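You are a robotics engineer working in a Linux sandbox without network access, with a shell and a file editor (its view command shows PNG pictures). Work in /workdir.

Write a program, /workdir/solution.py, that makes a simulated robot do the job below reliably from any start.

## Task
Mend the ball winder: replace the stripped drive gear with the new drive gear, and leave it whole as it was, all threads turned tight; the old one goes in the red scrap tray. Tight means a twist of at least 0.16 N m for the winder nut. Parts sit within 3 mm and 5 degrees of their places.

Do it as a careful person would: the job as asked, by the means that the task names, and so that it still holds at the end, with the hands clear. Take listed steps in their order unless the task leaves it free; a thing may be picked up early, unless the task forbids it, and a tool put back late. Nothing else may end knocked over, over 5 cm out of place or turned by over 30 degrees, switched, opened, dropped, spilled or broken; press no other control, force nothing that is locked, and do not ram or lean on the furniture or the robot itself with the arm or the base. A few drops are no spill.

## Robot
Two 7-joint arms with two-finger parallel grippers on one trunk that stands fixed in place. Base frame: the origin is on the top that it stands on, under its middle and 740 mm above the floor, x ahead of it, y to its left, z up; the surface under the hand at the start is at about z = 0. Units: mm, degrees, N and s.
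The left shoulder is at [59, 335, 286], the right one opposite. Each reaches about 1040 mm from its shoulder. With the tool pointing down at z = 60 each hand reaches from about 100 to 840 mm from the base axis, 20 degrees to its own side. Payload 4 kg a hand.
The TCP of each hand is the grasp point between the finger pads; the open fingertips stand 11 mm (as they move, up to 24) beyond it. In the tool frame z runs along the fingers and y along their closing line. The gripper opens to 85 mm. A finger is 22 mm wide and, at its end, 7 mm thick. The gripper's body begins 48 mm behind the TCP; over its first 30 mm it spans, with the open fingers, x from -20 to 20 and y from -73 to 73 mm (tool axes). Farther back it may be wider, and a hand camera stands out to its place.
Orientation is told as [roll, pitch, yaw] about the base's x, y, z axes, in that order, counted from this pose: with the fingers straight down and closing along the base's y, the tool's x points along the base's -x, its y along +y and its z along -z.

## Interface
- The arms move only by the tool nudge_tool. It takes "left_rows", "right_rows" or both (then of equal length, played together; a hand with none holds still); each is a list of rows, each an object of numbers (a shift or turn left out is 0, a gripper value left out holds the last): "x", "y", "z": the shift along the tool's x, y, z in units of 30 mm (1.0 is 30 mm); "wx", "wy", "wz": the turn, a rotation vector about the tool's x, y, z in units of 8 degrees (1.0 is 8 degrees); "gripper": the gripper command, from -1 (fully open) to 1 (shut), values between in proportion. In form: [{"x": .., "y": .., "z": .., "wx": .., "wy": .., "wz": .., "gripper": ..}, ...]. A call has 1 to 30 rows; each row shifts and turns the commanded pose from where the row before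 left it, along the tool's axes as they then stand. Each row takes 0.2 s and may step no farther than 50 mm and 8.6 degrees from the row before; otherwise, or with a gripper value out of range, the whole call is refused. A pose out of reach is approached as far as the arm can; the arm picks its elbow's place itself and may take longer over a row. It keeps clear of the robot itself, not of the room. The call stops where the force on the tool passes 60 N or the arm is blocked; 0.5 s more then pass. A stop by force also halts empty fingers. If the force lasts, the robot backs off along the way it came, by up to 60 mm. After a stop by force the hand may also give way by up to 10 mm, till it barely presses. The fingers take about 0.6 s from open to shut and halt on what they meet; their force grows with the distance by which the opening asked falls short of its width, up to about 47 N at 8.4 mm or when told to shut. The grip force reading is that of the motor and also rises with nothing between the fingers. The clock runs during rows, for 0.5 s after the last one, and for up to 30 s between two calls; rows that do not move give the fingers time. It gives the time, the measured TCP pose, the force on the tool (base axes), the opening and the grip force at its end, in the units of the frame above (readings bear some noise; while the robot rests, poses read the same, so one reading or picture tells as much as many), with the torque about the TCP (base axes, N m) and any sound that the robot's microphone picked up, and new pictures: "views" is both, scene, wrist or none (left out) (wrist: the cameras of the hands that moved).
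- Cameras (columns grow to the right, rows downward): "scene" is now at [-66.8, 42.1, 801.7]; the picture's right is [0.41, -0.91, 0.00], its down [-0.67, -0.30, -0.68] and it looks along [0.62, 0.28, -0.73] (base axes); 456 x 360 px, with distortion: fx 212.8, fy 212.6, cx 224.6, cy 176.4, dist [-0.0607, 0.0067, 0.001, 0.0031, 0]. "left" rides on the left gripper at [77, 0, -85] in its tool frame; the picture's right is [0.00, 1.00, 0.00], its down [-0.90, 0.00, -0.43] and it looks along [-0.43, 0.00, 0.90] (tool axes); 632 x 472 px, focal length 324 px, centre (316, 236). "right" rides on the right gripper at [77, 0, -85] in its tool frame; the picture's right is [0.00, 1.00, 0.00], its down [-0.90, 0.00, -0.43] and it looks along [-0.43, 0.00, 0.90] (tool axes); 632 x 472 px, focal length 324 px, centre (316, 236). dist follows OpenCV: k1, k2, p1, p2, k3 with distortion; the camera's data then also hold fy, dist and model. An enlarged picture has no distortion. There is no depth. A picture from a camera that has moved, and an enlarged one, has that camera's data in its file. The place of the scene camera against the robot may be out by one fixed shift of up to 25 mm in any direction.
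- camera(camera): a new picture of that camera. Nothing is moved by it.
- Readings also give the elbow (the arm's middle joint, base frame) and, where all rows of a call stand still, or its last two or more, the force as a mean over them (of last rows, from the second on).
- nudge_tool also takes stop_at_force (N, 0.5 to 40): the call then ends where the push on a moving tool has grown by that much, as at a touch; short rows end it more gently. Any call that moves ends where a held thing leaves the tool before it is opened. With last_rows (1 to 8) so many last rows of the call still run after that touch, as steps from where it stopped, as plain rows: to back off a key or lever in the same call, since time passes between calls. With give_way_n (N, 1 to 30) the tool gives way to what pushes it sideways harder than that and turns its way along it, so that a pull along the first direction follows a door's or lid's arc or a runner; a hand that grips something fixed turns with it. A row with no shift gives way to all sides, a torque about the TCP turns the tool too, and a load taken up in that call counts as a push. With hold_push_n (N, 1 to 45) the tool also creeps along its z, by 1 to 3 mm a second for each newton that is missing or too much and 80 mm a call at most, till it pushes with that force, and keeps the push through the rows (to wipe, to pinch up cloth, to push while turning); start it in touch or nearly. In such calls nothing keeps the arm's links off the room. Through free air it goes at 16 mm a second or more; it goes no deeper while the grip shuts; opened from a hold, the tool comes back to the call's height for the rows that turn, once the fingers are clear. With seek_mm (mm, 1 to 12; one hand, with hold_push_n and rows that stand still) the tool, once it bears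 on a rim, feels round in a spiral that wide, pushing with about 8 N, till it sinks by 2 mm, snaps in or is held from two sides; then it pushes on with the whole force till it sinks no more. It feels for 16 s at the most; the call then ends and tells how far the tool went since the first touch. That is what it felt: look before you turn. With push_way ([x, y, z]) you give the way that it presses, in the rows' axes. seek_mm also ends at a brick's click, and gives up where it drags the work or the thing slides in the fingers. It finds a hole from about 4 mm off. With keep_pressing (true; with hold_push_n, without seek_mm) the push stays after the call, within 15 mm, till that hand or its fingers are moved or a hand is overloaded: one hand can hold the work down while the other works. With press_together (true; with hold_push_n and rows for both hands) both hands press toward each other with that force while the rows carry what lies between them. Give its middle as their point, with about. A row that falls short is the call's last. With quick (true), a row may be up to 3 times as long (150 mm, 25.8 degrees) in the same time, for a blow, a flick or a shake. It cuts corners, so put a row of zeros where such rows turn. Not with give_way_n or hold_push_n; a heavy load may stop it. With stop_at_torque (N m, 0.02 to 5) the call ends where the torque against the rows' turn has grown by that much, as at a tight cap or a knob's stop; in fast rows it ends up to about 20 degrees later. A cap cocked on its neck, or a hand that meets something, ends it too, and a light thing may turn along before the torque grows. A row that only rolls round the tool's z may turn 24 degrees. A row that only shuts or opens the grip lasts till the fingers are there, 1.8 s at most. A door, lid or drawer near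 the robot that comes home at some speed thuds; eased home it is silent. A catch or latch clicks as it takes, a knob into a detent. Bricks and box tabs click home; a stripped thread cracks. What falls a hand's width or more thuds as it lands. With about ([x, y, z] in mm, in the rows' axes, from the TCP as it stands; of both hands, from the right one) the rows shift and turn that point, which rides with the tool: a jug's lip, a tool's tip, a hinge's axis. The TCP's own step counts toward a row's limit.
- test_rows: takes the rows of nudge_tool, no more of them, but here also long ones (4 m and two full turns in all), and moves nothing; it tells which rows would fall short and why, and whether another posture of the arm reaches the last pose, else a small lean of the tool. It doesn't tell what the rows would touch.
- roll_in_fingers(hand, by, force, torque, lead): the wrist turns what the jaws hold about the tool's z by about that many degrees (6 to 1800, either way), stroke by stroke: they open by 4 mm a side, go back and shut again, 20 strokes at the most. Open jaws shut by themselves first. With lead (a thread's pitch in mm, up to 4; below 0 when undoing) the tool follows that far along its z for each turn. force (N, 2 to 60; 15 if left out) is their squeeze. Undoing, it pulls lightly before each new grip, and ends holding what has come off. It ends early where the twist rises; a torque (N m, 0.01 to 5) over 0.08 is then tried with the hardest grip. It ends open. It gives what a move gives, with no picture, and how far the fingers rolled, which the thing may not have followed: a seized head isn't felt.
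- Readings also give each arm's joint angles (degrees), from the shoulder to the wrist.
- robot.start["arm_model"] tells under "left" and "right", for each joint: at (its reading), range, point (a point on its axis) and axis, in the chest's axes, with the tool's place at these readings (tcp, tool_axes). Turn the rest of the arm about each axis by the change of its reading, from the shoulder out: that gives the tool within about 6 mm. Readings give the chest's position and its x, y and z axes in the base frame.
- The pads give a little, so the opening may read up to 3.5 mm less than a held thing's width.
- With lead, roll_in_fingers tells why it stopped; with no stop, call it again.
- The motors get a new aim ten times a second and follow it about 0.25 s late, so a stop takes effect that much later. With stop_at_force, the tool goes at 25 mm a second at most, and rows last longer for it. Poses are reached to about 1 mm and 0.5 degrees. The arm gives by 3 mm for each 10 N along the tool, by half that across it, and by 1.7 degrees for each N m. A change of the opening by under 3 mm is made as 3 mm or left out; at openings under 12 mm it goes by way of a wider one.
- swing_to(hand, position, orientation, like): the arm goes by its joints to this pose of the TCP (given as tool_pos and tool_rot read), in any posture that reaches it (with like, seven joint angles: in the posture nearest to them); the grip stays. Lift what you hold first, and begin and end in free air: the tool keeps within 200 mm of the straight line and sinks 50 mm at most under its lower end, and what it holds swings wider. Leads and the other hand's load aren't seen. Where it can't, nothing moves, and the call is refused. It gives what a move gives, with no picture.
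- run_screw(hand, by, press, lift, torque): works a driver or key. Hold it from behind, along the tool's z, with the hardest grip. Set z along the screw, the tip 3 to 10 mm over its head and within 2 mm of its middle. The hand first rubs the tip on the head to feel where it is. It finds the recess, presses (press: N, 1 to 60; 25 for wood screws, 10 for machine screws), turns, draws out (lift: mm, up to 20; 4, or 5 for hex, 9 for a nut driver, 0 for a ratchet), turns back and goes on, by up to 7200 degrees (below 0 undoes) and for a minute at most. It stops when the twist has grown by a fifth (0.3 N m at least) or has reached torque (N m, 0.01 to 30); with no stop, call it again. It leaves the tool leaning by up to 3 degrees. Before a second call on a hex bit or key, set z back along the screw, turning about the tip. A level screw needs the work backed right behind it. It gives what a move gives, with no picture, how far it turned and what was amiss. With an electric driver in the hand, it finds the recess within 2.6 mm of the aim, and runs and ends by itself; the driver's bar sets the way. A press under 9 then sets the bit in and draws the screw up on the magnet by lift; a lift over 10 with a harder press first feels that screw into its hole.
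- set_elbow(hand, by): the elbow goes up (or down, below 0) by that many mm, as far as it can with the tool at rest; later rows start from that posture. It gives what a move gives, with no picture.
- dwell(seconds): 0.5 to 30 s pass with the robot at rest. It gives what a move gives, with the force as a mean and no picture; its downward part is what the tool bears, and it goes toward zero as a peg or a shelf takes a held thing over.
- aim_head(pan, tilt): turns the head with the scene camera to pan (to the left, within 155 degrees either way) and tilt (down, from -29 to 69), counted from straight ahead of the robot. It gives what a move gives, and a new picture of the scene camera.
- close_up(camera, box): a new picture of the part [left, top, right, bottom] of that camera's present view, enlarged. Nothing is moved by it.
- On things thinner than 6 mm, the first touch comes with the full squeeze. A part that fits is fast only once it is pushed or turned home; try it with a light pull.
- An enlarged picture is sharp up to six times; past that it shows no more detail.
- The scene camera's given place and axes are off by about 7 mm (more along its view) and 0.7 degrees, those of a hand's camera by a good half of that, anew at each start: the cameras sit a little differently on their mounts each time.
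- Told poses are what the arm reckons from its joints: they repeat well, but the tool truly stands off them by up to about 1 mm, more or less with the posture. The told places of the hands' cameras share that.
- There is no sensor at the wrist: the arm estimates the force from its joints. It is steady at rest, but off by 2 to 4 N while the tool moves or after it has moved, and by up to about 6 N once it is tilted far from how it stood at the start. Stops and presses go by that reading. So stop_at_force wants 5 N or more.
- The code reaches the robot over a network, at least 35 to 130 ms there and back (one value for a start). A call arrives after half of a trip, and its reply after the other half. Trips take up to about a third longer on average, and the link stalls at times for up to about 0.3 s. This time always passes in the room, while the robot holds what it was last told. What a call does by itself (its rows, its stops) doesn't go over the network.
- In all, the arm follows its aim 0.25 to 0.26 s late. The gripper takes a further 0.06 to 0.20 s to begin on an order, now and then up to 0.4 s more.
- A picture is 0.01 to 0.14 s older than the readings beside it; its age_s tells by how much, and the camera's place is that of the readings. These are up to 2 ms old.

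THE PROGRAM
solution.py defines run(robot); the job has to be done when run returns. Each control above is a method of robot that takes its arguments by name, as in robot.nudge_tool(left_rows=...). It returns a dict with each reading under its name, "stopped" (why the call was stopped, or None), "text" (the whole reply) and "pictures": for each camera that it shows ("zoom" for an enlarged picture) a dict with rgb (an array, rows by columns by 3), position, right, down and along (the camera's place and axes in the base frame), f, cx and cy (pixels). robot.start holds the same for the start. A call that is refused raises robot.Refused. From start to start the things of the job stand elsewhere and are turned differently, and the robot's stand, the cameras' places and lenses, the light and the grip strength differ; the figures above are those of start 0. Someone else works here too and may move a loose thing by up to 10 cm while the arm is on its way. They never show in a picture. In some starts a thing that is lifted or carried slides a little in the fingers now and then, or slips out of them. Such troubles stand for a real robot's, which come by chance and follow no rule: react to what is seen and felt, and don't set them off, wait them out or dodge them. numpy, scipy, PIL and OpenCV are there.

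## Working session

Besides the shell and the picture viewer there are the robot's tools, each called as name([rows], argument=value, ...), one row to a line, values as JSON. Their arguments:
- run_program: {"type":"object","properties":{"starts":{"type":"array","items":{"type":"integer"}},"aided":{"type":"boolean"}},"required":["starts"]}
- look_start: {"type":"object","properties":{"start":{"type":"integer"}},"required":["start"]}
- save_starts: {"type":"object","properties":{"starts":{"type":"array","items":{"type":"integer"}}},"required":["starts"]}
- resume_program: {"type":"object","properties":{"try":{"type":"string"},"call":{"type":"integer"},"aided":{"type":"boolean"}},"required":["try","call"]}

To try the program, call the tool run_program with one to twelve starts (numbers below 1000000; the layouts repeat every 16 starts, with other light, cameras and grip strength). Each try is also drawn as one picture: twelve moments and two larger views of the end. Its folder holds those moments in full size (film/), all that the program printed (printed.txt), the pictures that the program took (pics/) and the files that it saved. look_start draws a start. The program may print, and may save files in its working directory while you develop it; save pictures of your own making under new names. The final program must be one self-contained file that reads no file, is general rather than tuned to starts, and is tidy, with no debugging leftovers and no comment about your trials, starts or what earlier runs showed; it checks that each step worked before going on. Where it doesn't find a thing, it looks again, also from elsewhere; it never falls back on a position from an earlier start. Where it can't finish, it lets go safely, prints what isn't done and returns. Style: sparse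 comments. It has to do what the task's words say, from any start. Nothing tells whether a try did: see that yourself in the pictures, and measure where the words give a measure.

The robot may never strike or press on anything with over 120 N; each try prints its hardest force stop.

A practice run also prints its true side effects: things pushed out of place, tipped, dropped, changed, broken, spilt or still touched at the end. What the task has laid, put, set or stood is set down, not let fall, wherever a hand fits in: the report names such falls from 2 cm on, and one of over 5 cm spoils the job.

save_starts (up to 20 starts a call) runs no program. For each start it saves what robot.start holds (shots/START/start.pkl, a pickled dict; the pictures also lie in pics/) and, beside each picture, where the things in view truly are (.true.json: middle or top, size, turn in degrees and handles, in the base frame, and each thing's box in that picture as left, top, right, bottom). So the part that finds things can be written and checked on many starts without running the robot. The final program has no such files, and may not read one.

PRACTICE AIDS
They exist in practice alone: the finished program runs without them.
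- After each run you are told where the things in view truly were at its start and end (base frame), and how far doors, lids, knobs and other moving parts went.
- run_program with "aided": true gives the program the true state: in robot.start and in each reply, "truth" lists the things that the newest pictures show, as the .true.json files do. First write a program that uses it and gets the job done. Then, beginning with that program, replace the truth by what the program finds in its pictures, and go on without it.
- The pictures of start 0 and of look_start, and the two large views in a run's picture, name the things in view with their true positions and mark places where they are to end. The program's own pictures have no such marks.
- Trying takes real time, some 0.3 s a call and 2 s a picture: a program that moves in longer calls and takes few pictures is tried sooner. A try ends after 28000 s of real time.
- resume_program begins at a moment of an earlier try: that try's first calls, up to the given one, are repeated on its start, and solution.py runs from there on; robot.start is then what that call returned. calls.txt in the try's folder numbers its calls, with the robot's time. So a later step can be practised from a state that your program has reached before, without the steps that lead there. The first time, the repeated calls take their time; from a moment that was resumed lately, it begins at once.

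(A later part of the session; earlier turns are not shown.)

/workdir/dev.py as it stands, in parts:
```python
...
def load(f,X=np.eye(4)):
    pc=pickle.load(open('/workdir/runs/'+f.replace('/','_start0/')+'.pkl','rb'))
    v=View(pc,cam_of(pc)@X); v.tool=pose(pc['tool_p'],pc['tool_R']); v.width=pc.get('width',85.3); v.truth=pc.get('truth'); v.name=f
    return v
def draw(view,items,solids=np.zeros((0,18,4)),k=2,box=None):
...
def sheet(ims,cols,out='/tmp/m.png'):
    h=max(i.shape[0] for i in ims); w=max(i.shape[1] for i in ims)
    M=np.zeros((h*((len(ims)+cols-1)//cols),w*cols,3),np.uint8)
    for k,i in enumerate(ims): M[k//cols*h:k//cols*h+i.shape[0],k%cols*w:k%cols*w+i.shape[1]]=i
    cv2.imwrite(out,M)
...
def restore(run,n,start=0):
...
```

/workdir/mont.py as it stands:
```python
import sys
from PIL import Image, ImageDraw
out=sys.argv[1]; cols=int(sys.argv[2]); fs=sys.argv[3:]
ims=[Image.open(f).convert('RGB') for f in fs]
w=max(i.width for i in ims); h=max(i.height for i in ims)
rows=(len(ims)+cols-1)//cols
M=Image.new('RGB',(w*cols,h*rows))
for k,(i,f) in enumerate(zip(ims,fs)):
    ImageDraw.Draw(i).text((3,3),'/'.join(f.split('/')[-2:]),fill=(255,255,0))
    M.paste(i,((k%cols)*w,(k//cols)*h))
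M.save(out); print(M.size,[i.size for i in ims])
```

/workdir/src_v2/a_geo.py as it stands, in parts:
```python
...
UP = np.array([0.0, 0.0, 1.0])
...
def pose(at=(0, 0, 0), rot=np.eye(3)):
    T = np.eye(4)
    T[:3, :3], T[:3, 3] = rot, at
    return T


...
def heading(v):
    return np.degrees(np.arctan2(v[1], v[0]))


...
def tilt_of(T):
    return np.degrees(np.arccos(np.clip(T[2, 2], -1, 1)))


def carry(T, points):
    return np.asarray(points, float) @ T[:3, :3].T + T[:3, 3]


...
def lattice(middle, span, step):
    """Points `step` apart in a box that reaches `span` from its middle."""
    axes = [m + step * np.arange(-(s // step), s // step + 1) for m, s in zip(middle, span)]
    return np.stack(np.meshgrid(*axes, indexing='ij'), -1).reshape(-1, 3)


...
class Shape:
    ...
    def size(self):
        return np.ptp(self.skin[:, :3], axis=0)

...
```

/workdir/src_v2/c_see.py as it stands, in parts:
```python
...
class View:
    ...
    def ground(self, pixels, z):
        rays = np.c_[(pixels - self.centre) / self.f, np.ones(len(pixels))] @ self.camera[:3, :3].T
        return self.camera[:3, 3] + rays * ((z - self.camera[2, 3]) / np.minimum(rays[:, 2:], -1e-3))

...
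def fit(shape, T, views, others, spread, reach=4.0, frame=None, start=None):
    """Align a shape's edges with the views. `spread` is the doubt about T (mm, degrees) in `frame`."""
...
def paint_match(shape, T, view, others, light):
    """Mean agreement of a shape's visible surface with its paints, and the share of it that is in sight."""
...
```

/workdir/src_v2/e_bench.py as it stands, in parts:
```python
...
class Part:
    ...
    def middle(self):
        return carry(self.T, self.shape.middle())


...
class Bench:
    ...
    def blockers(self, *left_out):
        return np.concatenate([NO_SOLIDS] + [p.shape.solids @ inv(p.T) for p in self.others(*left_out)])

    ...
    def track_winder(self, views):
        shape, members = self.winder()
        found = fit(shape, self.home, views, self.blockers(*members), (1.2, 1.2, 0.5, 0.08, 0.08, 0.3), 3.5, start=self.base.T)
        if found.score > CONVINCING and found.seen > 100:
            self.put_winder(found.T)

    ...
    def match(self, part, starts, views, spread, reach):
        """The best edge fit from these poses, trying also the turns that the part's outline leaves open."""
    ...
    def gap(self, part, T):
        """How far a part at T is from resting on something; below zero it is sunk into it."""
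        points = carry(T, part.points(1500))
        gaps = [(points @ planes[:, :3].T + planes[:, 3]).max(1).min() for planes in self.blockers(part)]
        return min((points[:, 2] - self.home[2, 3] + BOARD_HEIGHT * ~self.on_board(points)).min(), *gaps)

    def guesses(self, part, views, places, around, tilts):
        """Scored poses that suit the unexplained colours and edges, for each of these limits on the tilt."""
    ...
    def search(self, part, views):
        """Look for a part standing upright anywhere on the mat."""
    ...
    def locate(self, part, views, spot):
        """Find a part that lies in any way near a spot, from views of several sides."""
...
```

```bash
cd /workdir && awk '$1>255 && $1<420' runs/024_start4/printed.txt | grep -v "moved\|winder " | cut -c1-170 | grep -v LOOK | head -50; awk '$1>860 && $1<932' runs/024_start4/printed.txt | grep -v "moved\|winder " | cut -c1-170; cd runs/024_start4; python3 ../../mont.py /tmp/m.png 2 L101.jpg L102.jpg L103.jpg L104.jpg
```

```text
 257.7    locate nut True [-79.4   73.85   0.61   0.16   0.01 -37.76] mounted False ERR [ 0.12 -0.49 -0.21] yaw -5.9 tilt 0
 257.7 PICK nut
 257.7 RECOVER nut
 257.7    release width 85.1
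 265.2 FIND nut
 269.1    conv nut True score 0.73 seen 32 paint 0.91 share 1.00 [-79.63  74.07   0.36  -0.01  -0.02 -44.87]
 269.1    search nut True ERR [-0.11 -0.24 -0.46] yaw -13.0 tilt 0
 269.1 PICK nut
 269.1    plan nut lean 58 w 28 slants 58 58 rolls -43 -95 end [-40. 120.   0.  -0.  -0. -90.]
 276.4    conv nut True score 0.67 seen 362 paint 0.90 share 1.00 [-79.67  73.78   0.2   -0.01  -0.02 -44.87]
 276.4    measure nut True [-79.67  73.78   0.2   -0.01  -0.02 -44.87] ERR [-0.14 -0.54 -0.62] yaw -13.0 tilt 0
 283.1 PARK nut
 287.9    held nut True 0.66 change [-0.06  0.13 -0.1 ] [-0.06 -0.1   0.4 ] ERR [ 0.17  0.12 -0.35] yaw -13.2 tilt 0
 290.1    lower gap -0.4 F [-2.8, 2.0, 1.2] lateral [-0.68 -0.81]
 290.1    release width 27.2
 293.7    conv nut True score 0.66 seen 362 paint 0.88 share 1.00 [-40.39 120.52  -0.06  -0.01   0.   -90.08]
 293.7    measure nut True [-40.39 120.52  -0.06  -0.01   0.   -90.08] ERR [-0.36 -0.55 -0.88] yaw -13.2 tilt 0
 293.7 TAKE_OFF crank
 293.7 PICK crank
 293.7    plan crank lean 0 w 30 slants 0 0 rolls 37 18 end [  2. 190.   0.   0.   0.  -0.]
 301.1    conv crank True score 0.76 seen 543 paint 0.76 share 1.00 [-30.17  -0.49  54.27   0.06  -1.78   0.09]
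 301.1    measure crank True [-30.17  -0.49  54.27   0.06  -1.78   0.09] ERR [-0.39  0.03 -0.74] yaw -0.0 tilt 2
 309.5 PARK crank
 313.1 #### DROPPED crank row 12 of 15 [  2.  190.   22.2   0.    0.   -0. ]
 313.1 RECOVER crank
 313.1    release width 41.9
 315.7 FIND crank
 315.7 EXAMINE crank
 329.8    locate crank True [  2.94 184.21   0.42   0.04   0.1    0.04] mounted False ERR [-0.06 -0.58  0.14] yaw -0.1 tilt 0
 329.8 PICK crank
 329.8    plan crank lean 0 w 30 slants 0 0 rolls 19 18 end [  2. 190.   0.   0.   0.  -0.]
 352.1    conv crank True score 0.80 seen 541 paint 0.81 share 1.00 [  2.73 184.43  -0.45   0.02   0.02   0.05]
 352.1    measure crank True [  2.73 184.43  -0.45   0.02   0.02   0.05] ERR [-0.3  -0.36 -0.76] yaw -0.1 tilt 0
 357.9 PARK crank
 359.8    held crank True 0.59 change [ 0.08 -0.68 -0.03] [-0.82 -0.16 -0.17] ERR [-0.35 -0.36 -0.12] yaw -0.0 tilt 0
 362.0    lower gap 0.2 F [-2.6, -0.1, 2.8] lateral [0.1  0.04]
 362.0    release width 30.1
 365.7    conv crank True score 0.79 seen 538 paint 0.80 share 1.00 [  2.33 190.06  -0.21   0.01   0.03   0.02]
 365.7    measure crank True [  2.33 190.06  -0.21   0.01   0.03   0.02] ERR [ 0.02  0.33 -0.52] yaw -0.1 tilt 0
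 365.7 TAKE_OFF bridge
 365.7 PICK bridge
 365.7    plan bridge lean 0 w 42 slants 0 0 rolls 34 37 end [-250.  150.    0.    0.    0.   -0.]
 369.9    conv bridge True score 0.79 seen 365 paint 0.92 share 0.86 [-0.13 -0.1  39.93  0.01 -0.02  0.1 ]
 369.9    measure bridge True [-0.13 -0.1  39.93  0.01 -0.02  0.1 ] ERR [ 0.03  0.36 -0.39] yaw -0.0 tilt 0
 378.6 PARK bridge
 381.3 #### DROPPED bridge row 7 of 20 [-96.85  57.93  76.8    0.    -0.01   0.06]
 381.3 RECOVER bridge
 381.3    release width 54.1
 383.9 FIND bridge
 383.9 EXAMINE bridge
 861.7 #### DROPPED nut row 9 of 12 [-30.04  -0.08 105.88   0.07  -0.04 -89.87]
 861.7 RECOVER nut
 861.7    release width 39.0
 864.3 FIND nut
 864.3 EXAMINE nut
 867.8 LOOK L87 [-65.41  24.43 232.92] roll 0 slack 179 cpu 136.2
 873.5 LOOK L88 [-30.35  94.09 213.52] roll 118 slack 171 cpu 136.4
 878.7 LOOK L89 [-165.76   -0.41  184.22] roll 45 slack 325 cpu 136.5
 878.7    locate nut True [ -32.67   51.84   45.56 -165.54   69.36    0.81] mounted False ERR [ 0.1   0.14 -0.26] yaw 40.4 tilt 180
 878.7 PICK nut
 878.7    plan nut lean 130 w 28 slants 49 40 rolls -29 69 end [ -34.7   125.3    13.62   98.98   57.15 -110.4 ]
 887.5 LOOK L90 [-39.27  64.01  98.82] roll -29 slack 348 cpu 140.4
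 887.5    conv nut True score 0.65 seen 418 paint 0.91 share 1.00 [-32.44  52.11  44.55 165.95 -69.53  -0.05]
 887.5    measure nut True [-32.44  52.11  44.55 165.95 -69.53  -0.05] ERR [ 0.36  0.3  -1.26] yaw 40.4 tilt 180
 894.0 PARK nut
 901.5 LOOK L91 [-26.27 133.06  41.12] roll 69 slack 85 cpu 140.7
 901.5    held nut True 0.62 change [-0.16  5.51 -0.09] [-1.91 -0.2   2.2 ] ERR [-2.45 -2.54 -1.41] yaw -19.4 tilt 90
 904.9    lower gap 0.1 F [-3.6, 2.0, 3.0] lateral [-0.2   0.29]
 904.9    release width 28.2
 909.0 LOOK L92 [-23.02 136.32  65.82] roll 69 slack 67 cpu 141.0
 909.0    conv nut False score 0.15 seen 547 paint 0.55 share 1.00 [ -30.94  124.46   14.93   99.13   56.6  -110.79]
 909.0    measure nut False [ -34.01  125.53   13.75   98.9    57.01 -110.36] ERR [-7.77  4.78 -0.56] yaw 0.2 tilt 90
 909.0 FIND nut
 909.0 EXAMINE nut
 915.0 LOOK L93 [-78.47 137.61 232.42] roll 0 slack 241 cpu 141.2
 920.2 LOOK L94 [-38.76 215.48 214.12] roll 107 slack 196 cpu 141.4
 925.4 LOOK L95 [-160.01  113.1   196.62] roll 34 slack 386 cpu 141.6
 925.4    locate nut False [ -34.01  125.53   13.75   98.9    57.01 -110.36] mounted False ERR [-7.77  4.78 -0.56] yaw 0.2 tilt 90
 931.6 LOOK L96 [-35.43  88.56 277.52] roll 0 slack 164 cpu 144.3
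 931.6    search nut False ERR [-7.77  4.78 -0.56] yaw 0.2 tilt 90
 931.6    leads nut [array([-162., -138.,    6.])]
 931.6 EXAMINE nut
(2528, 944) [(1264, 472), (1264, 472), (1264, 472), (1264, 472)]
```

View /tmp/m.png

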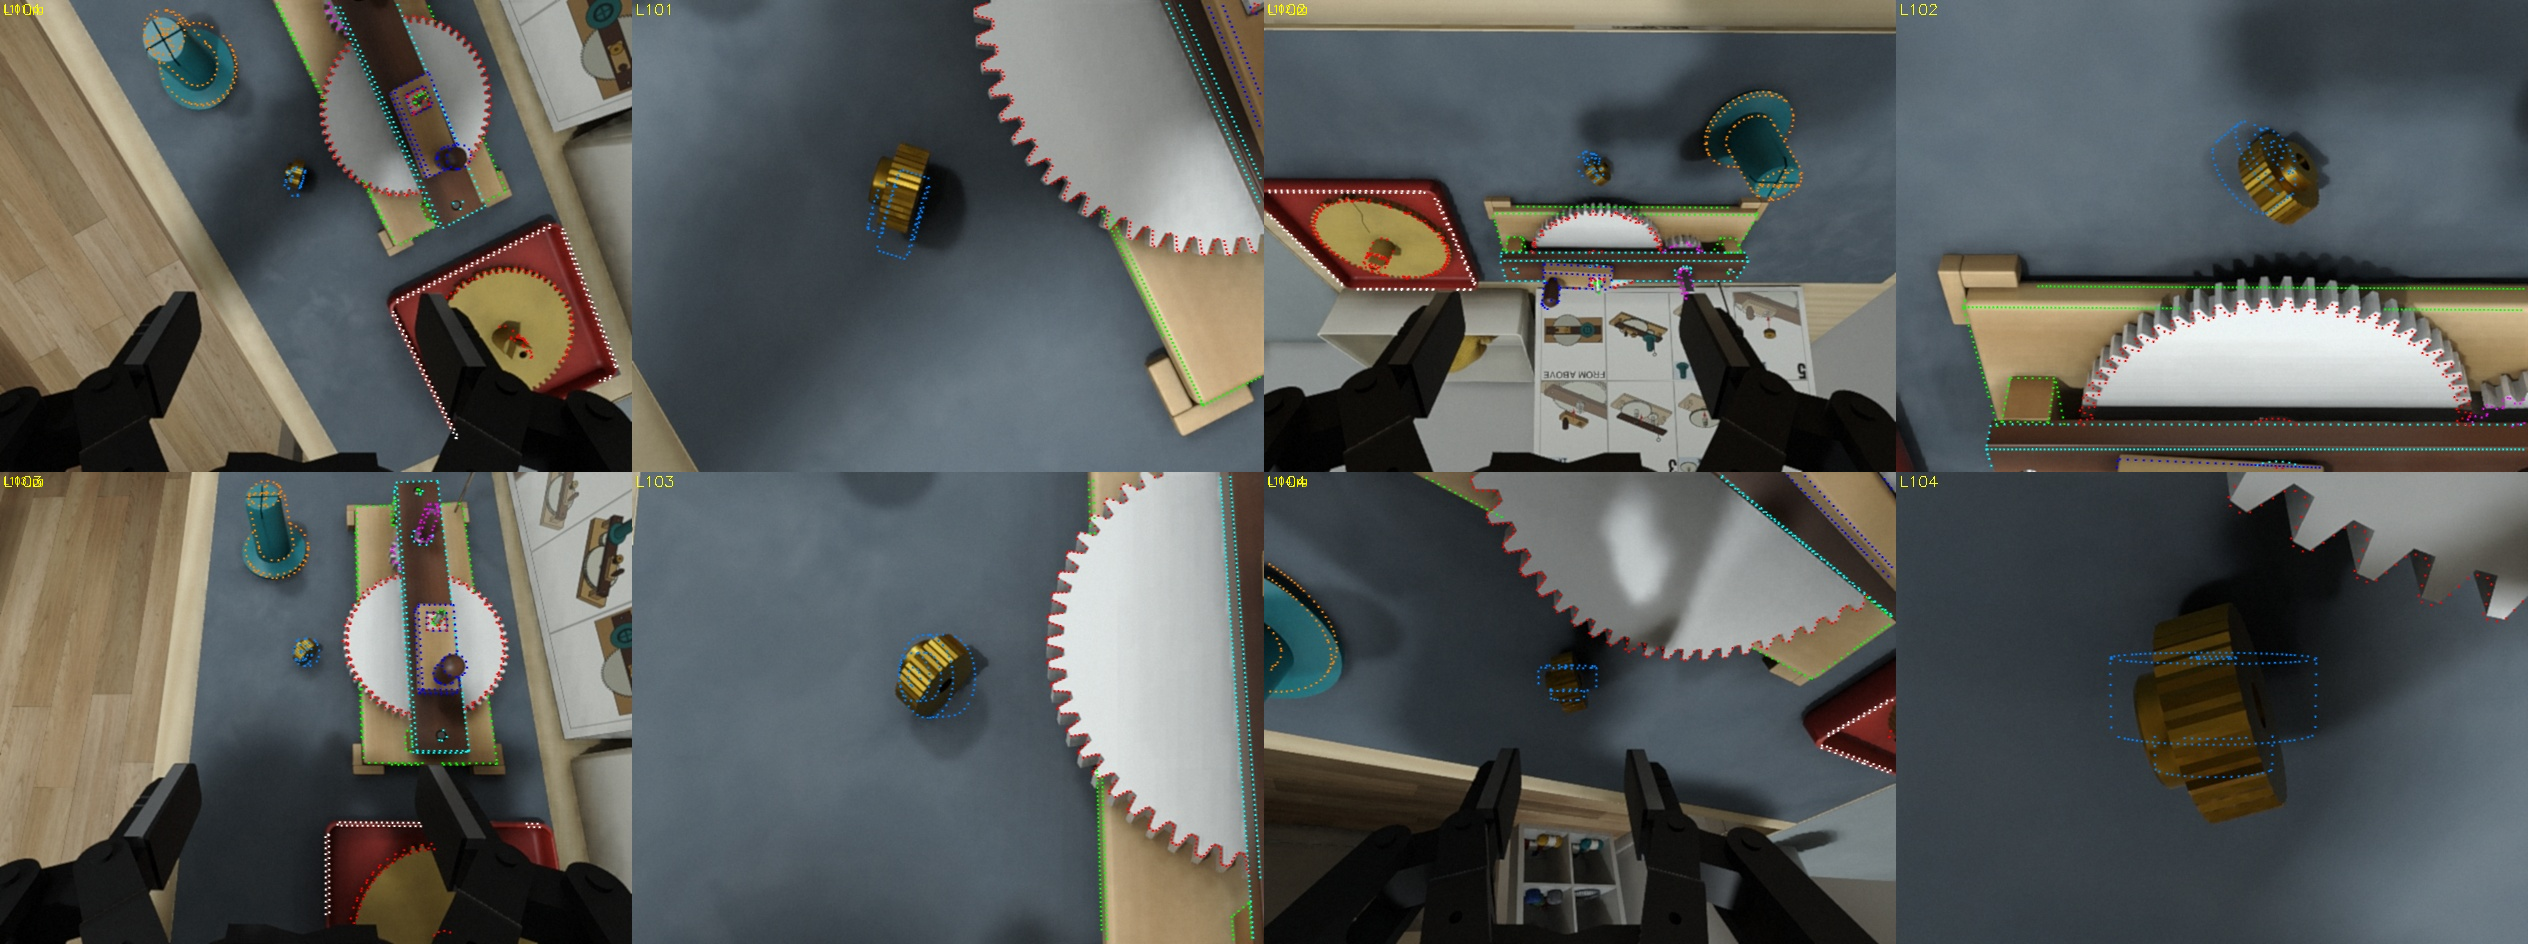

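```bash
cd /workdir && cat > loc_cases.py <<'EOF'
import glob,re,pickle,os
cases=[]
for d in sorted(glob.glob('/workdir/runs/02[0-4]_*')):
    if not os.path.exists(d+'/printed.txt'): continue
    cur=None
    for l in open(d+'/printed.txt'):
        m=re.search(r'EXAMINE (.*)',l)
        if m: cur=dict(run=os.path.basename(d),part=m.group(1).strip(),L=[])
        m=re.search(r'LOOK L(\d+)',l)
        if m and cur is not None: cur['L'].append(int(m.group(1)))
        if 'locate' in l and cur is not None:
            cur['line']=l.strip(); cases.append(cur); cur=None
pickle.dump(cases,open('/workdir/loc_cases.pkl','wb'))
print(len(cases))
from collections import Counter
print(Counter((c['run'],c['part']) for c in cases))
d=pickle.load(open('/workdir/runs/024_start4/L103.pkl','rb'))
t=d['reply']['truth']; t=t['things'] if isinstance(t,dict) else t
for x in t:
    if 'nut' in x['name']: print(x)
EOF
python3 loc_cases.py; nproc; grep -n "held crank\|measure crank\|measure new\|held new\|SPIN\|wrench" runs/024_start1/printed.txt | tail -22 | cut -c1-170
```

```text
84
Counter({('024_start4', 'nut'): 41, ('024_start1', 'bobbin'): 12, ('024_start2', 'bobbin'): 6, ('024_start1', 'bridge'): 3, ('024_start2', 'crank'): 3, ('024_start1', 'nut'): 2, ('024_start1', 'crank'): 2, ('024_start2', 'nut'): 2, ('024_start2', 'bridge'): 2, ('024_start4', 'crank'): 2, ('024_start4', 'bridge'): 2, ('024_start1', 'stripped drive gear'): 1, ('024_start1', 'new drive gear'): 1, ('024_start2', 'stripped drive gear'): 1, ('024_start2', 'new drive gear'): 1, ('024_start4', 'bobbin'): 1, ('024_start4', 'stripped drive gear'): 1, ('024_start4', 'new drive gear'): 1})
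{'name': 'winder nut', 'centre': [589.0, 512.0, 25.0], 'size': [28.0, 28.0, 15.0], 'yaw': -180.0, 'tilt': 90, 'foot_top_z': [9.0, 41.0]}
2
311: 659.5    held new drive gear True 0.82 change [-0.02 -0.11 -0.13] [0.08 0.07 0.09] ERR [-0.1  -0.41 -0.52] yaw 0.0 tilt 0
317: 665.5    measure new drive gear True [ 240.6   130.22    0.38    0.08   -0.02 -179.69] ERR [-0.5  -0.48 -0.16] yaw 0.3 tilt 0
323: 668.3    measure new drive gear True [ 240.57  130.29    0.29    0.08   -0.05 -179.68] ERR [-0.53 -0.4  -0.26] yaw 0.3 tilt 0
330: 681.1    held new drive gear True 0.39 change [-0.58  2.6   1.34] [ 1.37 -0.1   0.95] ERR [-0.04 -0.31  0.02] yaw 1.4 tilt 0
334: 684.6    held new drive gear True 0.68 change [-0.65 -2.52  1.  ] [-1.59 -0.01 -0.96] ERR [ 0.07  0.05 -0.2 ] yaw -0.2 tilt 2
338: 687.7    held new drive gear True 0.68 change [-0.03 -0.04  0.01] [-0.03  0.02  0.01] ERR [-0.85  0.17 -0.28] yaw 0.0 tilt 0
349: 700.0    measure new drive gear True [-29.6   -0.09  19.87   0.07   0.1  179.63] ERR [-0.64 -0.48 -0.67] yaw -0.4 tilt 0
405: 791.6    measure new drive gear True [-29.71  -0.22  20.88   0.08   0.08 179.4 ] ERR [-0.03  0.1   0.34] yaw 0.4 tilt 0
410: 796.7    measure crank True [  1.87 189.08  -0.2    0.     0.04   0.23] ERR [-0.23 -0.23 -0.72] yaw 0.2 tilt 0
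430: 843.8    measure crank True [ -5.3   92.7   21.22 127.41  -6.26 -19.24] ERR [-0.97 -0.02 -1.51] yaw -0.5 tilt 126
436: 857.5    held crank True 0.68 change [-0.46 -1.04  0.31] [-0.28  0.1  -0.05] ERR [-0.21  1.35 -0.28] yaw -0.0 tilt 89
442: 864.5    measure crank True [ -41.45  166.66   14.45    0.36 -126.86 -127.31] ERR [ 0.29  0.58 -1.03] yaw 0.3 tilt 90
447: 869.4    measure crank True [ -41.66  165.51   14.28    0.66 -127.08 -127.12] ERR [ 0.03 -0.53 -1.21] yaw 0.4 tilt 90
453: 883.4    held crank True 0.75 change [ 0.02 -0.69  0.18] [ 0.16 -0.06  0.34] ERR [-1.17 -0.98 -0.06] yaw -0.5 tilt 0
458: 889.4    measure crank True [  0.79 179.11   0.14  -0.06  -0.02 -29.3 ] ERR [-0.63 -1.44 -0.41] yaw 0.7 tilt 0
463: 895.8    measure new drive gear True [-30.    -0.4   20.63   0.24   0.23 173.9 ] ERR [-0.28 -0.05  0.09] yaw -0.1 tilt 0
468: 900.4    measure crank True [  0.66 180.1   -0.2    0.     0.01 -29.82] ERR [-0.66 -0.31 -0.74] yaw 0.1 tilt 0
474: 910.5    held crank True 0.62 change [ 0.4  -0.78 -0.01] [-0.5  -0.    0.54] ERR [-0.12 -0.19 -1.08] yaw -0.1 tilt 0
484: 921.0    measure crank True [-29.42   0.42  54.19  -0.24  -2.15  -5.69] ERR [-0.57 -0.5  -1.2 ] yaw 0.3 tilt 2
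531: 984.6 SPIN 18
542:1098.8    wrench False 'time: 1098.8\nleft_tool_pos: [672.1, 431.5, 106.7]\nleft_tool_rot: [-0.2, -0.5, -127.4]\nleft_ft_force: [0.3, -0.1, 0.6]\nleft_mean force: [0.
544:1110.2    wrench True 'time: 1110.2\nleft_tool_pos: [672.2, 431.8, 106.7]\nleft_tool_rot: [-0.1, -0.5, -127.7]\nleft_ft_force: [0.4, 1.2, -0.8]\nleft_mean force: [0.6
```

```bash
cd /workdir && cat > loc_eval.py <<'EOF'
exec(open('/workdir/dev.py').read())
cases=pickle.load(open('/workdir/loc_cases.pkl','rb'))
def setup(c):
    views=[]
    for n in c['L']:
        j,b,v=restore(c['run'],n,int(c['run'].split('start')[1])%16); views+=v[1:]
    part=next(p for p in b.parts if p.name==c['part'])
    # spot: closest point of the zoom centre rays at the look height
    spot=np.median([v.ground(v.size[None]/2.0,b.home[2,3]+35)[0] for v in views],axis=0)
    tr=None
    for n in c['L']:
        t=pickle.load(open('/workdir/runs/%s/L%03d.pkl'%(c['run'],n),'rb'))['reply'].get('truth'); t=t['things'] if isinstance(t,dict) else t
        tr=next((x for x in t or [] if x['name'].endswith(part.name) and 'centre' in x),tr)
    part.mounted=False
    b.track_winder(views)
    return j,b,part,views,spot,tr
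if __name__=='__main__':
    sel=[int(a) for a in sys.argv[1:]] or range(len(cases))
    ims=[]
    for k in sel:
        c=cases[k]
        if len(c['L'])<2: continue
        j,b,part,views,spot,tr=setup(c)
        t0=time.process_time(); r=b.locate(part,views,spot); dt=time.process_time()-t0
        there=tr and np.abs(np.array(tr['centre'])-spot)[:2].max()<70+part.shape.size().max()/4
        err=np.linalg.norm(part.middle()-tr['centre']) if tr else -1
        ok=(r and err<2.5 and abs(tilt_of(part.T)-tr['tilt'])<6) if there else not r
        print(k,c['run'],c['L'][0],part.name,'there' if there else 'absent',r,'err %.1f tilt %.0f/%s'%(err,tilt_of(part.T),tr and tr['tilt']),'axis %.0f'%heading(part.T[:3,2]),'cpu %.1f'%dt,getattr(b,'note',''),'' if ok else '  <<<<<',flush=True)
        if len(sel)<7: ims+=[draw(v,[(part.shape,part.T)],k=1) for v in views]
    if ims: sheet(ims,3)
EOF
python3 - <<'EOF'
import pickle
for k,c in enumerate(pickle.load(open('/workdir/loc_cases.pkl','rb'))): print(k,c['run'][4:],c['part'][:6],c['L'][0],c['line'].split('locate')[1].split('[')[0].split()[-1],end=' | ')
EOF
```

```text
0 start1 bobbin 8 True | 1 start1 bobbin 12 True | 2 start1 nut 21 True | 3 start1 crank 28 True | 4 start1 bridge 35 True | 5 start1 bridge 39 True | 6 start1 stripp 46 True | 7 start1 new dr 54 True | 8 start1 bridge 66 True | 9 start1 crank 75 True | 10 start1 nut 89 True | 11 start1 bobbin 100 False | 12 start1 bobbin 104 True | 13 start1 bobbin 107 True | 14 start1 bobbin 110 True | 15 start1 bobbin 113 True | 16 start1 bobbin 116 True | 17 start1 bobbin 119 True | 18 start1 bobbin 122 True | 19 start1 bobbin 125 True | 20 start1 bobbin 128 True | 21 start2 bobbin 8 True | 22 start2 nut 17 True | 23 start2 crank 24 True | 24 start2 crank 30 True | 25 start2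 bridge 40 True | 26 start2 stripp 47 True | 27 start2 new dr 55 True | 28 start2 bridge 65 True | 29 start2 crank 77 True | 30 start2 nut 85 True | 31 start2 bobbin 96 True | 32 start2 bobbin 101 False | 33 start2 bobbin 105 False | 34 start2 bobbin 109 True | 35 start2 bobbin 113 True | 36 start4 bobbin 8 True | 37 start4 nut 17 True | 38 start4 crank 25 True | 39 start4 bridge 32 True | 40 start4 stripp 39 True | 41 start4 new dr 47 True | 42 start4 bridge 57 True | 43 start4 crank 79 True | 44 start4 nut 87 True | 45 start4 nut 93 False | 46 start4 nut 97 False | 47 start4 nut 101 True | 48 start4 nut 105 False | 49 start4 nut 109 False | 50 start4 nut 113 True | 51 start4 nut 117 False | 52 start4 nut 121 False | 53 start4 nut 125 False | 54 start4 nut 129 True | 55 start4 nut 132 True | 56 start4 nut 135 False | 57 start4 nut 139 False | 58 start4 nut 143 False | 59 start4 nut 147 False | 60 start4 nut 151 False | 61 start4 nut 155 False | 62 start4 nut 159 True | 63 start4 nut 162 False | 64 start4 nut 166 False | 65 start4 nut 170 True | 66 start4 nut 174 False | 67 start4 nut 178 False | 68 start4 nut 182 False | 69 start4 nut 186 False | 70 start4 nut 190 False | 71 start4 nut 194 False | 72 start4 nut 198 True | 73 start4 nut 201 False | 74 start4 nut 205 False | 75 start4 nut 209 True | 76 start4 nut 213 False | 77 start4 nut 217 False | 78 start4 nut 221 True | 79 start4 nut 225 False | 80 start4 nut 229 True | 81 start4 nut 232 True | 82 start4 nut 235 True | 83 start4 nut 238 True | 
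```

```bash
cd /workdir && cat > /tmp/t1.py <<'EOF'
__name__='x'
exec(open('/workdir/loc_eval.py').read())
for k in map(int,sys.argv[1:]):
    j,b,part,views,spot,tr=setup(cases[k])
    size, others = part.shape.size().max(), b.blockers(part)
    around = np.r_[spot[:2], b.home[2, 3] + 35]
    places = lattice(around + 20 * UP, (60 + size / 4, 60 + size / 4, 55), 2.5 + size / 80)
    print('case',k,tr)
    for score, T in b.guesses(part, views, places, around, {0, part.tumble}):
        T0=T
        middle = pose(part.shape.middle())
        for spread, reach in (((5, 5, 5, 10, 10, 10), 3 + size / 25), ((3, 3, 3, 4, 4, 4), 3)):
            T = b.match(part, [T], views, spread, reach).T
        singly = [fit(part.shape, T, [view], others, (0.7,) * 6, 1.5, T @ middle) for view in views]
        edges = sum(found.score * found.seen for found in singly) / (sum(found.seen for found in singly) + 20)
        print(' %.2f'%score,carry(T0,part.shape.middle())-tr['centre'],'tilt %.0f ax %.0f'%(tilt_of(T0),heading(T0[:3,2])),'->',carry(T,part.shape.middle())-tr['centre'],'tilt %.0f ax %.0f'%(tilt_of(T),heading(T[:3,2])),'edges %.2f'%edges,'gap %.1f'%b.gap(part,T),'paint',np.array([paint_match(part.shape,T,v,others,b.light)[0] for v in views]))
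EOF
python3 /tmp/t1.py 45 47 54 31 32 34; cd runs/024_start2;  python3 ../../mont.py /tmp/m.png 2 L096.jpg L097.jpg L098.jpg L099.jpg
```

```text
case 45 {'name': 'winder nut', 'centre': [589.0, 512.0, 25.0], 'size': [28.0, 28.0, 15.0], 'yaw': -180.0, 'tilt': 90, 'foot_top_z': [9.0, 41.0]}
 0.86 [-0.35 -1.69 -4.74] tilt 0 ax 0 -> [ 2.03 -2.9  -7.18] tilt 8 ax -133 edges 0.19 gap -1.1 paint [0.61 0.72 0.58]
 1.23 [-0.35 -1.69  0.94] tilt 162 ax -39 -> [-0.23 -2.71  0.45] tilt 152 ax -48 edges 0.22 gap 2.3 paint [0.47 0.79 0.48]
 1.20 [-0.35 -1.69  0.94] tilt 160 ax -17 -> [ 0.39 -2.21 -2.04] tilt 151 ax -39 edges 0.20 gap -0.2 paint [0.5  0.81 0.48]
 1.18 [-0.35 -1.69  0.94] tilt 163 ax -74 -> [ 0.08 -2.04  0.66] tilt 153 ax -70 edges 0.22 gap 2.7 paint [0.48 0.8  0.54]
 1.16 [-0.35 -1.69 -1.9 ] tilt 130 ax -16 -> [-0.08 -1.99 -3.61] tilt 121 ax -20 edges 0.20 gap -4.0 paint [0.53 0.71 0.6 ]
 1.15 [-0.35 -1.69  3.78] tilt 167 ax -131 -> [-0.14 -1.89  2.87] tilt 161 ax -109 edges 0.21 gap 6.1 paint [0.45 0.73 0.58]
 1.13 [-3.19 -1.69  0.94] tilt 118 ax 1 -> [-2.55 -3.21 -1.6 ] tilt 112 ax -2 edges 0.22 gap -2.1 paint [0.53 0.76 0.61]
case 47 {'name': 'winder nut', 'centre': [589.0, 512.0, 25.0], 'size': [28.0, 28.0, 15.0], 'yaw': -180.0, 'tilt': 90, 'foot_top_z': [9.0, 41.0]}
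 0.90 [ 0.7  -3.72 -4.74] tilt 0 ax 0 -> [ 2.36 -2.89 -7.7 ] tilt 5 ax -59 edges 0.19 gap -1.4 paint [0.58 0.73 0.46]
 1.17 [-2.14 -0.88  0.94] tilt 129 ax -3 -> [-0.88 -0.89 -1.85] tilt 122 ax -18 edges 0.22 gap -2.2 paint [0.59 0.64 0.68]
 1.17 [ 0.7  -0.88  0.94] tilt 171 ax -146 -> [ 2.79 -1.45 -2.62] tilt 163 ax -94 edges 0.21 gap 0.9 paint [0.44 0.74 0.58]
 1.17 [ 0.7  -0.88  0.94] tilt 175 ax -90 -> [ 1.09 -1.5  -0.52] tilt 165 ax -83 edges 0.21 gap 3.3 paint [0.46 0.68 0.56]
 1.14 [-2.14 -0.88  0.94] tilt 140 ax -5 -> [-1.04 -0.84 -1.07] tilt 130 ax -20 edges 0.24 gap -1.0 paint [0.52 0.63 0.64]
case 54 {'name': 'winder nut', 'centre': [589.0, 512.0, 25.0], 'size': [28.0, 28.0, 15.0], 'yaw': -180.0, 'tilt': 90, 'foot_top_z': [9.0, 41.0]}
 0.26 [360.09  20.96 -13.26] tilt 0 ax 0 -> [357.96  21.22 -11.51] tilt 2 ax -20 edges 0.17 gap 2.2 paint [0.41 0.4  0.41]
 0.87 [377.12  46.51 -13.26] tilt 90 ax -42 -> [374.16  45.47  -7.39] tilt 93 ax -45 edges 0.31 gap -0.5 paint [0.49 0.56 0.49]
 0.82 [374.29  40.84 -13.26] tilt 86 ax 138 -> [372.21  39.87  -2.44] tilt 77 ax 140 edges 0.21 gap 0.3 paint [0.48 0.53 0.48]
 0.81 [374.29  40.84 -13.26] tilt 90 ax 144 -> [371.44  37.61  -5.54] tilt 79 ax 151 edges 0.17 gap -1.5 paint [0.47 0.51 0.48]
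 0.71 [334.54   1.09  -4.74] tilt 79 ax 137 -> [332.45   0.24   1.08] tilt 75 ax 136 edges 0.22 gap 3.7 paint [0.53 0.47 0.46]
 0.68 [337.38  -1.75   0.94] tilt 100 ax 139 -> [338.24  -1.42   1.  ] tilt 99 ax 136 edges 0.24 gap 11.5 paint [0.48 0.41 0.45]
 0.67 [334.54   1.09  -1.9 ] tilt 80 ax -41 -> [335.35   2.31  -1.86] tilt 80 ax -44 edges 0.33 gap 9.4 paint [0.54 0.49 0.47]
case 31 {'name': 'winder bobbin', 'centre': [688.0, 581.0, 57.0], 'size': [72.0, 72.0, 75.0], 'yaw': -133.0, 'tilt': 17, 'foot_top_z': [11.0, 104.0]}
 1.34 [ 6.22 -7.15 -4.53] tilt 0 ax 0 -> [ 3.19 -3.8   4.21] tilt 5 ax 143 edges 0.29 gap -2.0 paint [0.86 0.86 0.87]
 1.52 [-0.65 -7.15 -1.1 ] tilt 11 ax -174 -> [-1.12 -7.72  0.37] tilt 13 ax -171 edges 0.23 gap -5.8 paint [0.82 0.84 0.89]
 1.17 [-0.65  6.6   2.34] tilt 29 ax 114 -> [0.09 6.5  0.16] tilt 26 ax 116 edges 0.24 gap -3.1 paint [0.84 0.91 0.89]
 0.77 [ 2.78 -3.72 -4.53] tilt 112 ax -42 -> [ 4.22 -3.74 -6.96] tilt 111 ax -43 edges 0.16 gap -1.4 paint [0.77 0.73 0.76]
 0.76 [ 2.78 -7.15  2.34] tilt 90 ax -56 -> [ 5.04 -6.32  1.89] tilt 90 ax -53 edges 0.12 gap 12.1 paint [0.55 0.67 0.54]
case 32 {'name': 'winder bobbin', 'centre': [688.0, 581.0, 57.0], 'size': [72.0, 72.0, 75.0], 'yaw': -133.0, 'tilt': 17, 'foot_top_z': [11.0, 104.0]}
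 1.35 [ 6.54 -6.85 -4.53] tilt 0 ax 0 -> [ 4.37 -4.14  2.47] tilt 5 ax 129 edges 0.29 gap -4.0 paint [0.89 0.88 0.92]
 1.44 [ 6.54 -3.41 -1.1 ] tilt 6 ax 90 -> [ 4.27 -4.06  2.62] tilt 5 ax 130 edges 0.30 gap -3.8 paint [0.89 0.88 0.91]
 1.10 [-7.21  3.46  2.34] tilt 33 ax 135 -> [-4.8   4.42 -0.39] tilt 28 ax 135 edges 0.29 gap -3.7 paint [0.8  0.91 0.89]
 0.96 [ -7.21 -13.73   2.34] tilt 30 ax -144 -> [ -6.31 -11.36   2.02] tilt 25 ax -153 edges 0.17 gap -4.4 paint [0.79 0.78 0.94]
 0.76 [  6.54 -10.29  -4.53] tilt 104 ax -45 -> [ 8.1  -7.87 -4.99] tilt 104 ax -43 edges 0.18 gap -0.9 paint [0.63 0.8  0.72]
 0.73 [ 3.1   3.46 -7.97] tilt 101 ax 79 -> [ 2.21  4.34 -7.09] tilt 101 ax 79 edges 0.11 gap -1.3 paint [0.61 0.55 0.85]
 0.70 [-3.78  3.46 -4.53] tilt 155 ax 110 -> [-3.2   1.93 -4.98] tilt 157 ax 116 edges 0.12 gap 0.7 paint [0.62 0.54 0.67]
case 34 {'name': 'winder bobbin', 'centre': [688.0, 581.0, 57.0], 'size': [72.0, 72.0, 75.0], 'yaw': -133.0, 'tilt': 17, 'foot_top_z': [11.0, 104.0]}
 1.34 [ 6.67 -7.38 -4.53] tilt 0 ax 0 -> [ 4.33 -3.92  2.16] tilt 6 ax 133 edges 0.31 gap -3.4 paint [0.88 0.89 0.91]
 1.43 [ 6.67 -0.51 -1.1 ] tilt 11 ax 96 -> [ 4.39 -3.72  2.44] tilt 6 ax 129 edges 0.29 gap -3.3 paint [0.88 0.87 0.91]
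 1.12 [-10.51  -3.94   2.34] tilt 28 ax 168 -> [-5.91 -4.26  1.83] tilt 22 ax 170 edges 0.25 gap -0.6 paint [0.78 0.89 0.9 ]
 0.74 [-0.2   2.93 -7.97] tilt 158 ax 101 -> [-1.64  2.   -8.23] tilt 159 ax 109 edges 0.12 gap -2.4 paint [0.67 0.6  0.66]
 0.70 [-0.2  -3.94  2.34] tilt 113 ax -60 -> [ 2.77 -3.72  2.6 ] tilt 113 ax -57 edges 0.12 gap 3.3 paint [0.43 0.75 0.74]
(2528, 944) [(1264, 472), (1264, 472), (1264, 472), (1264, 472)]
```

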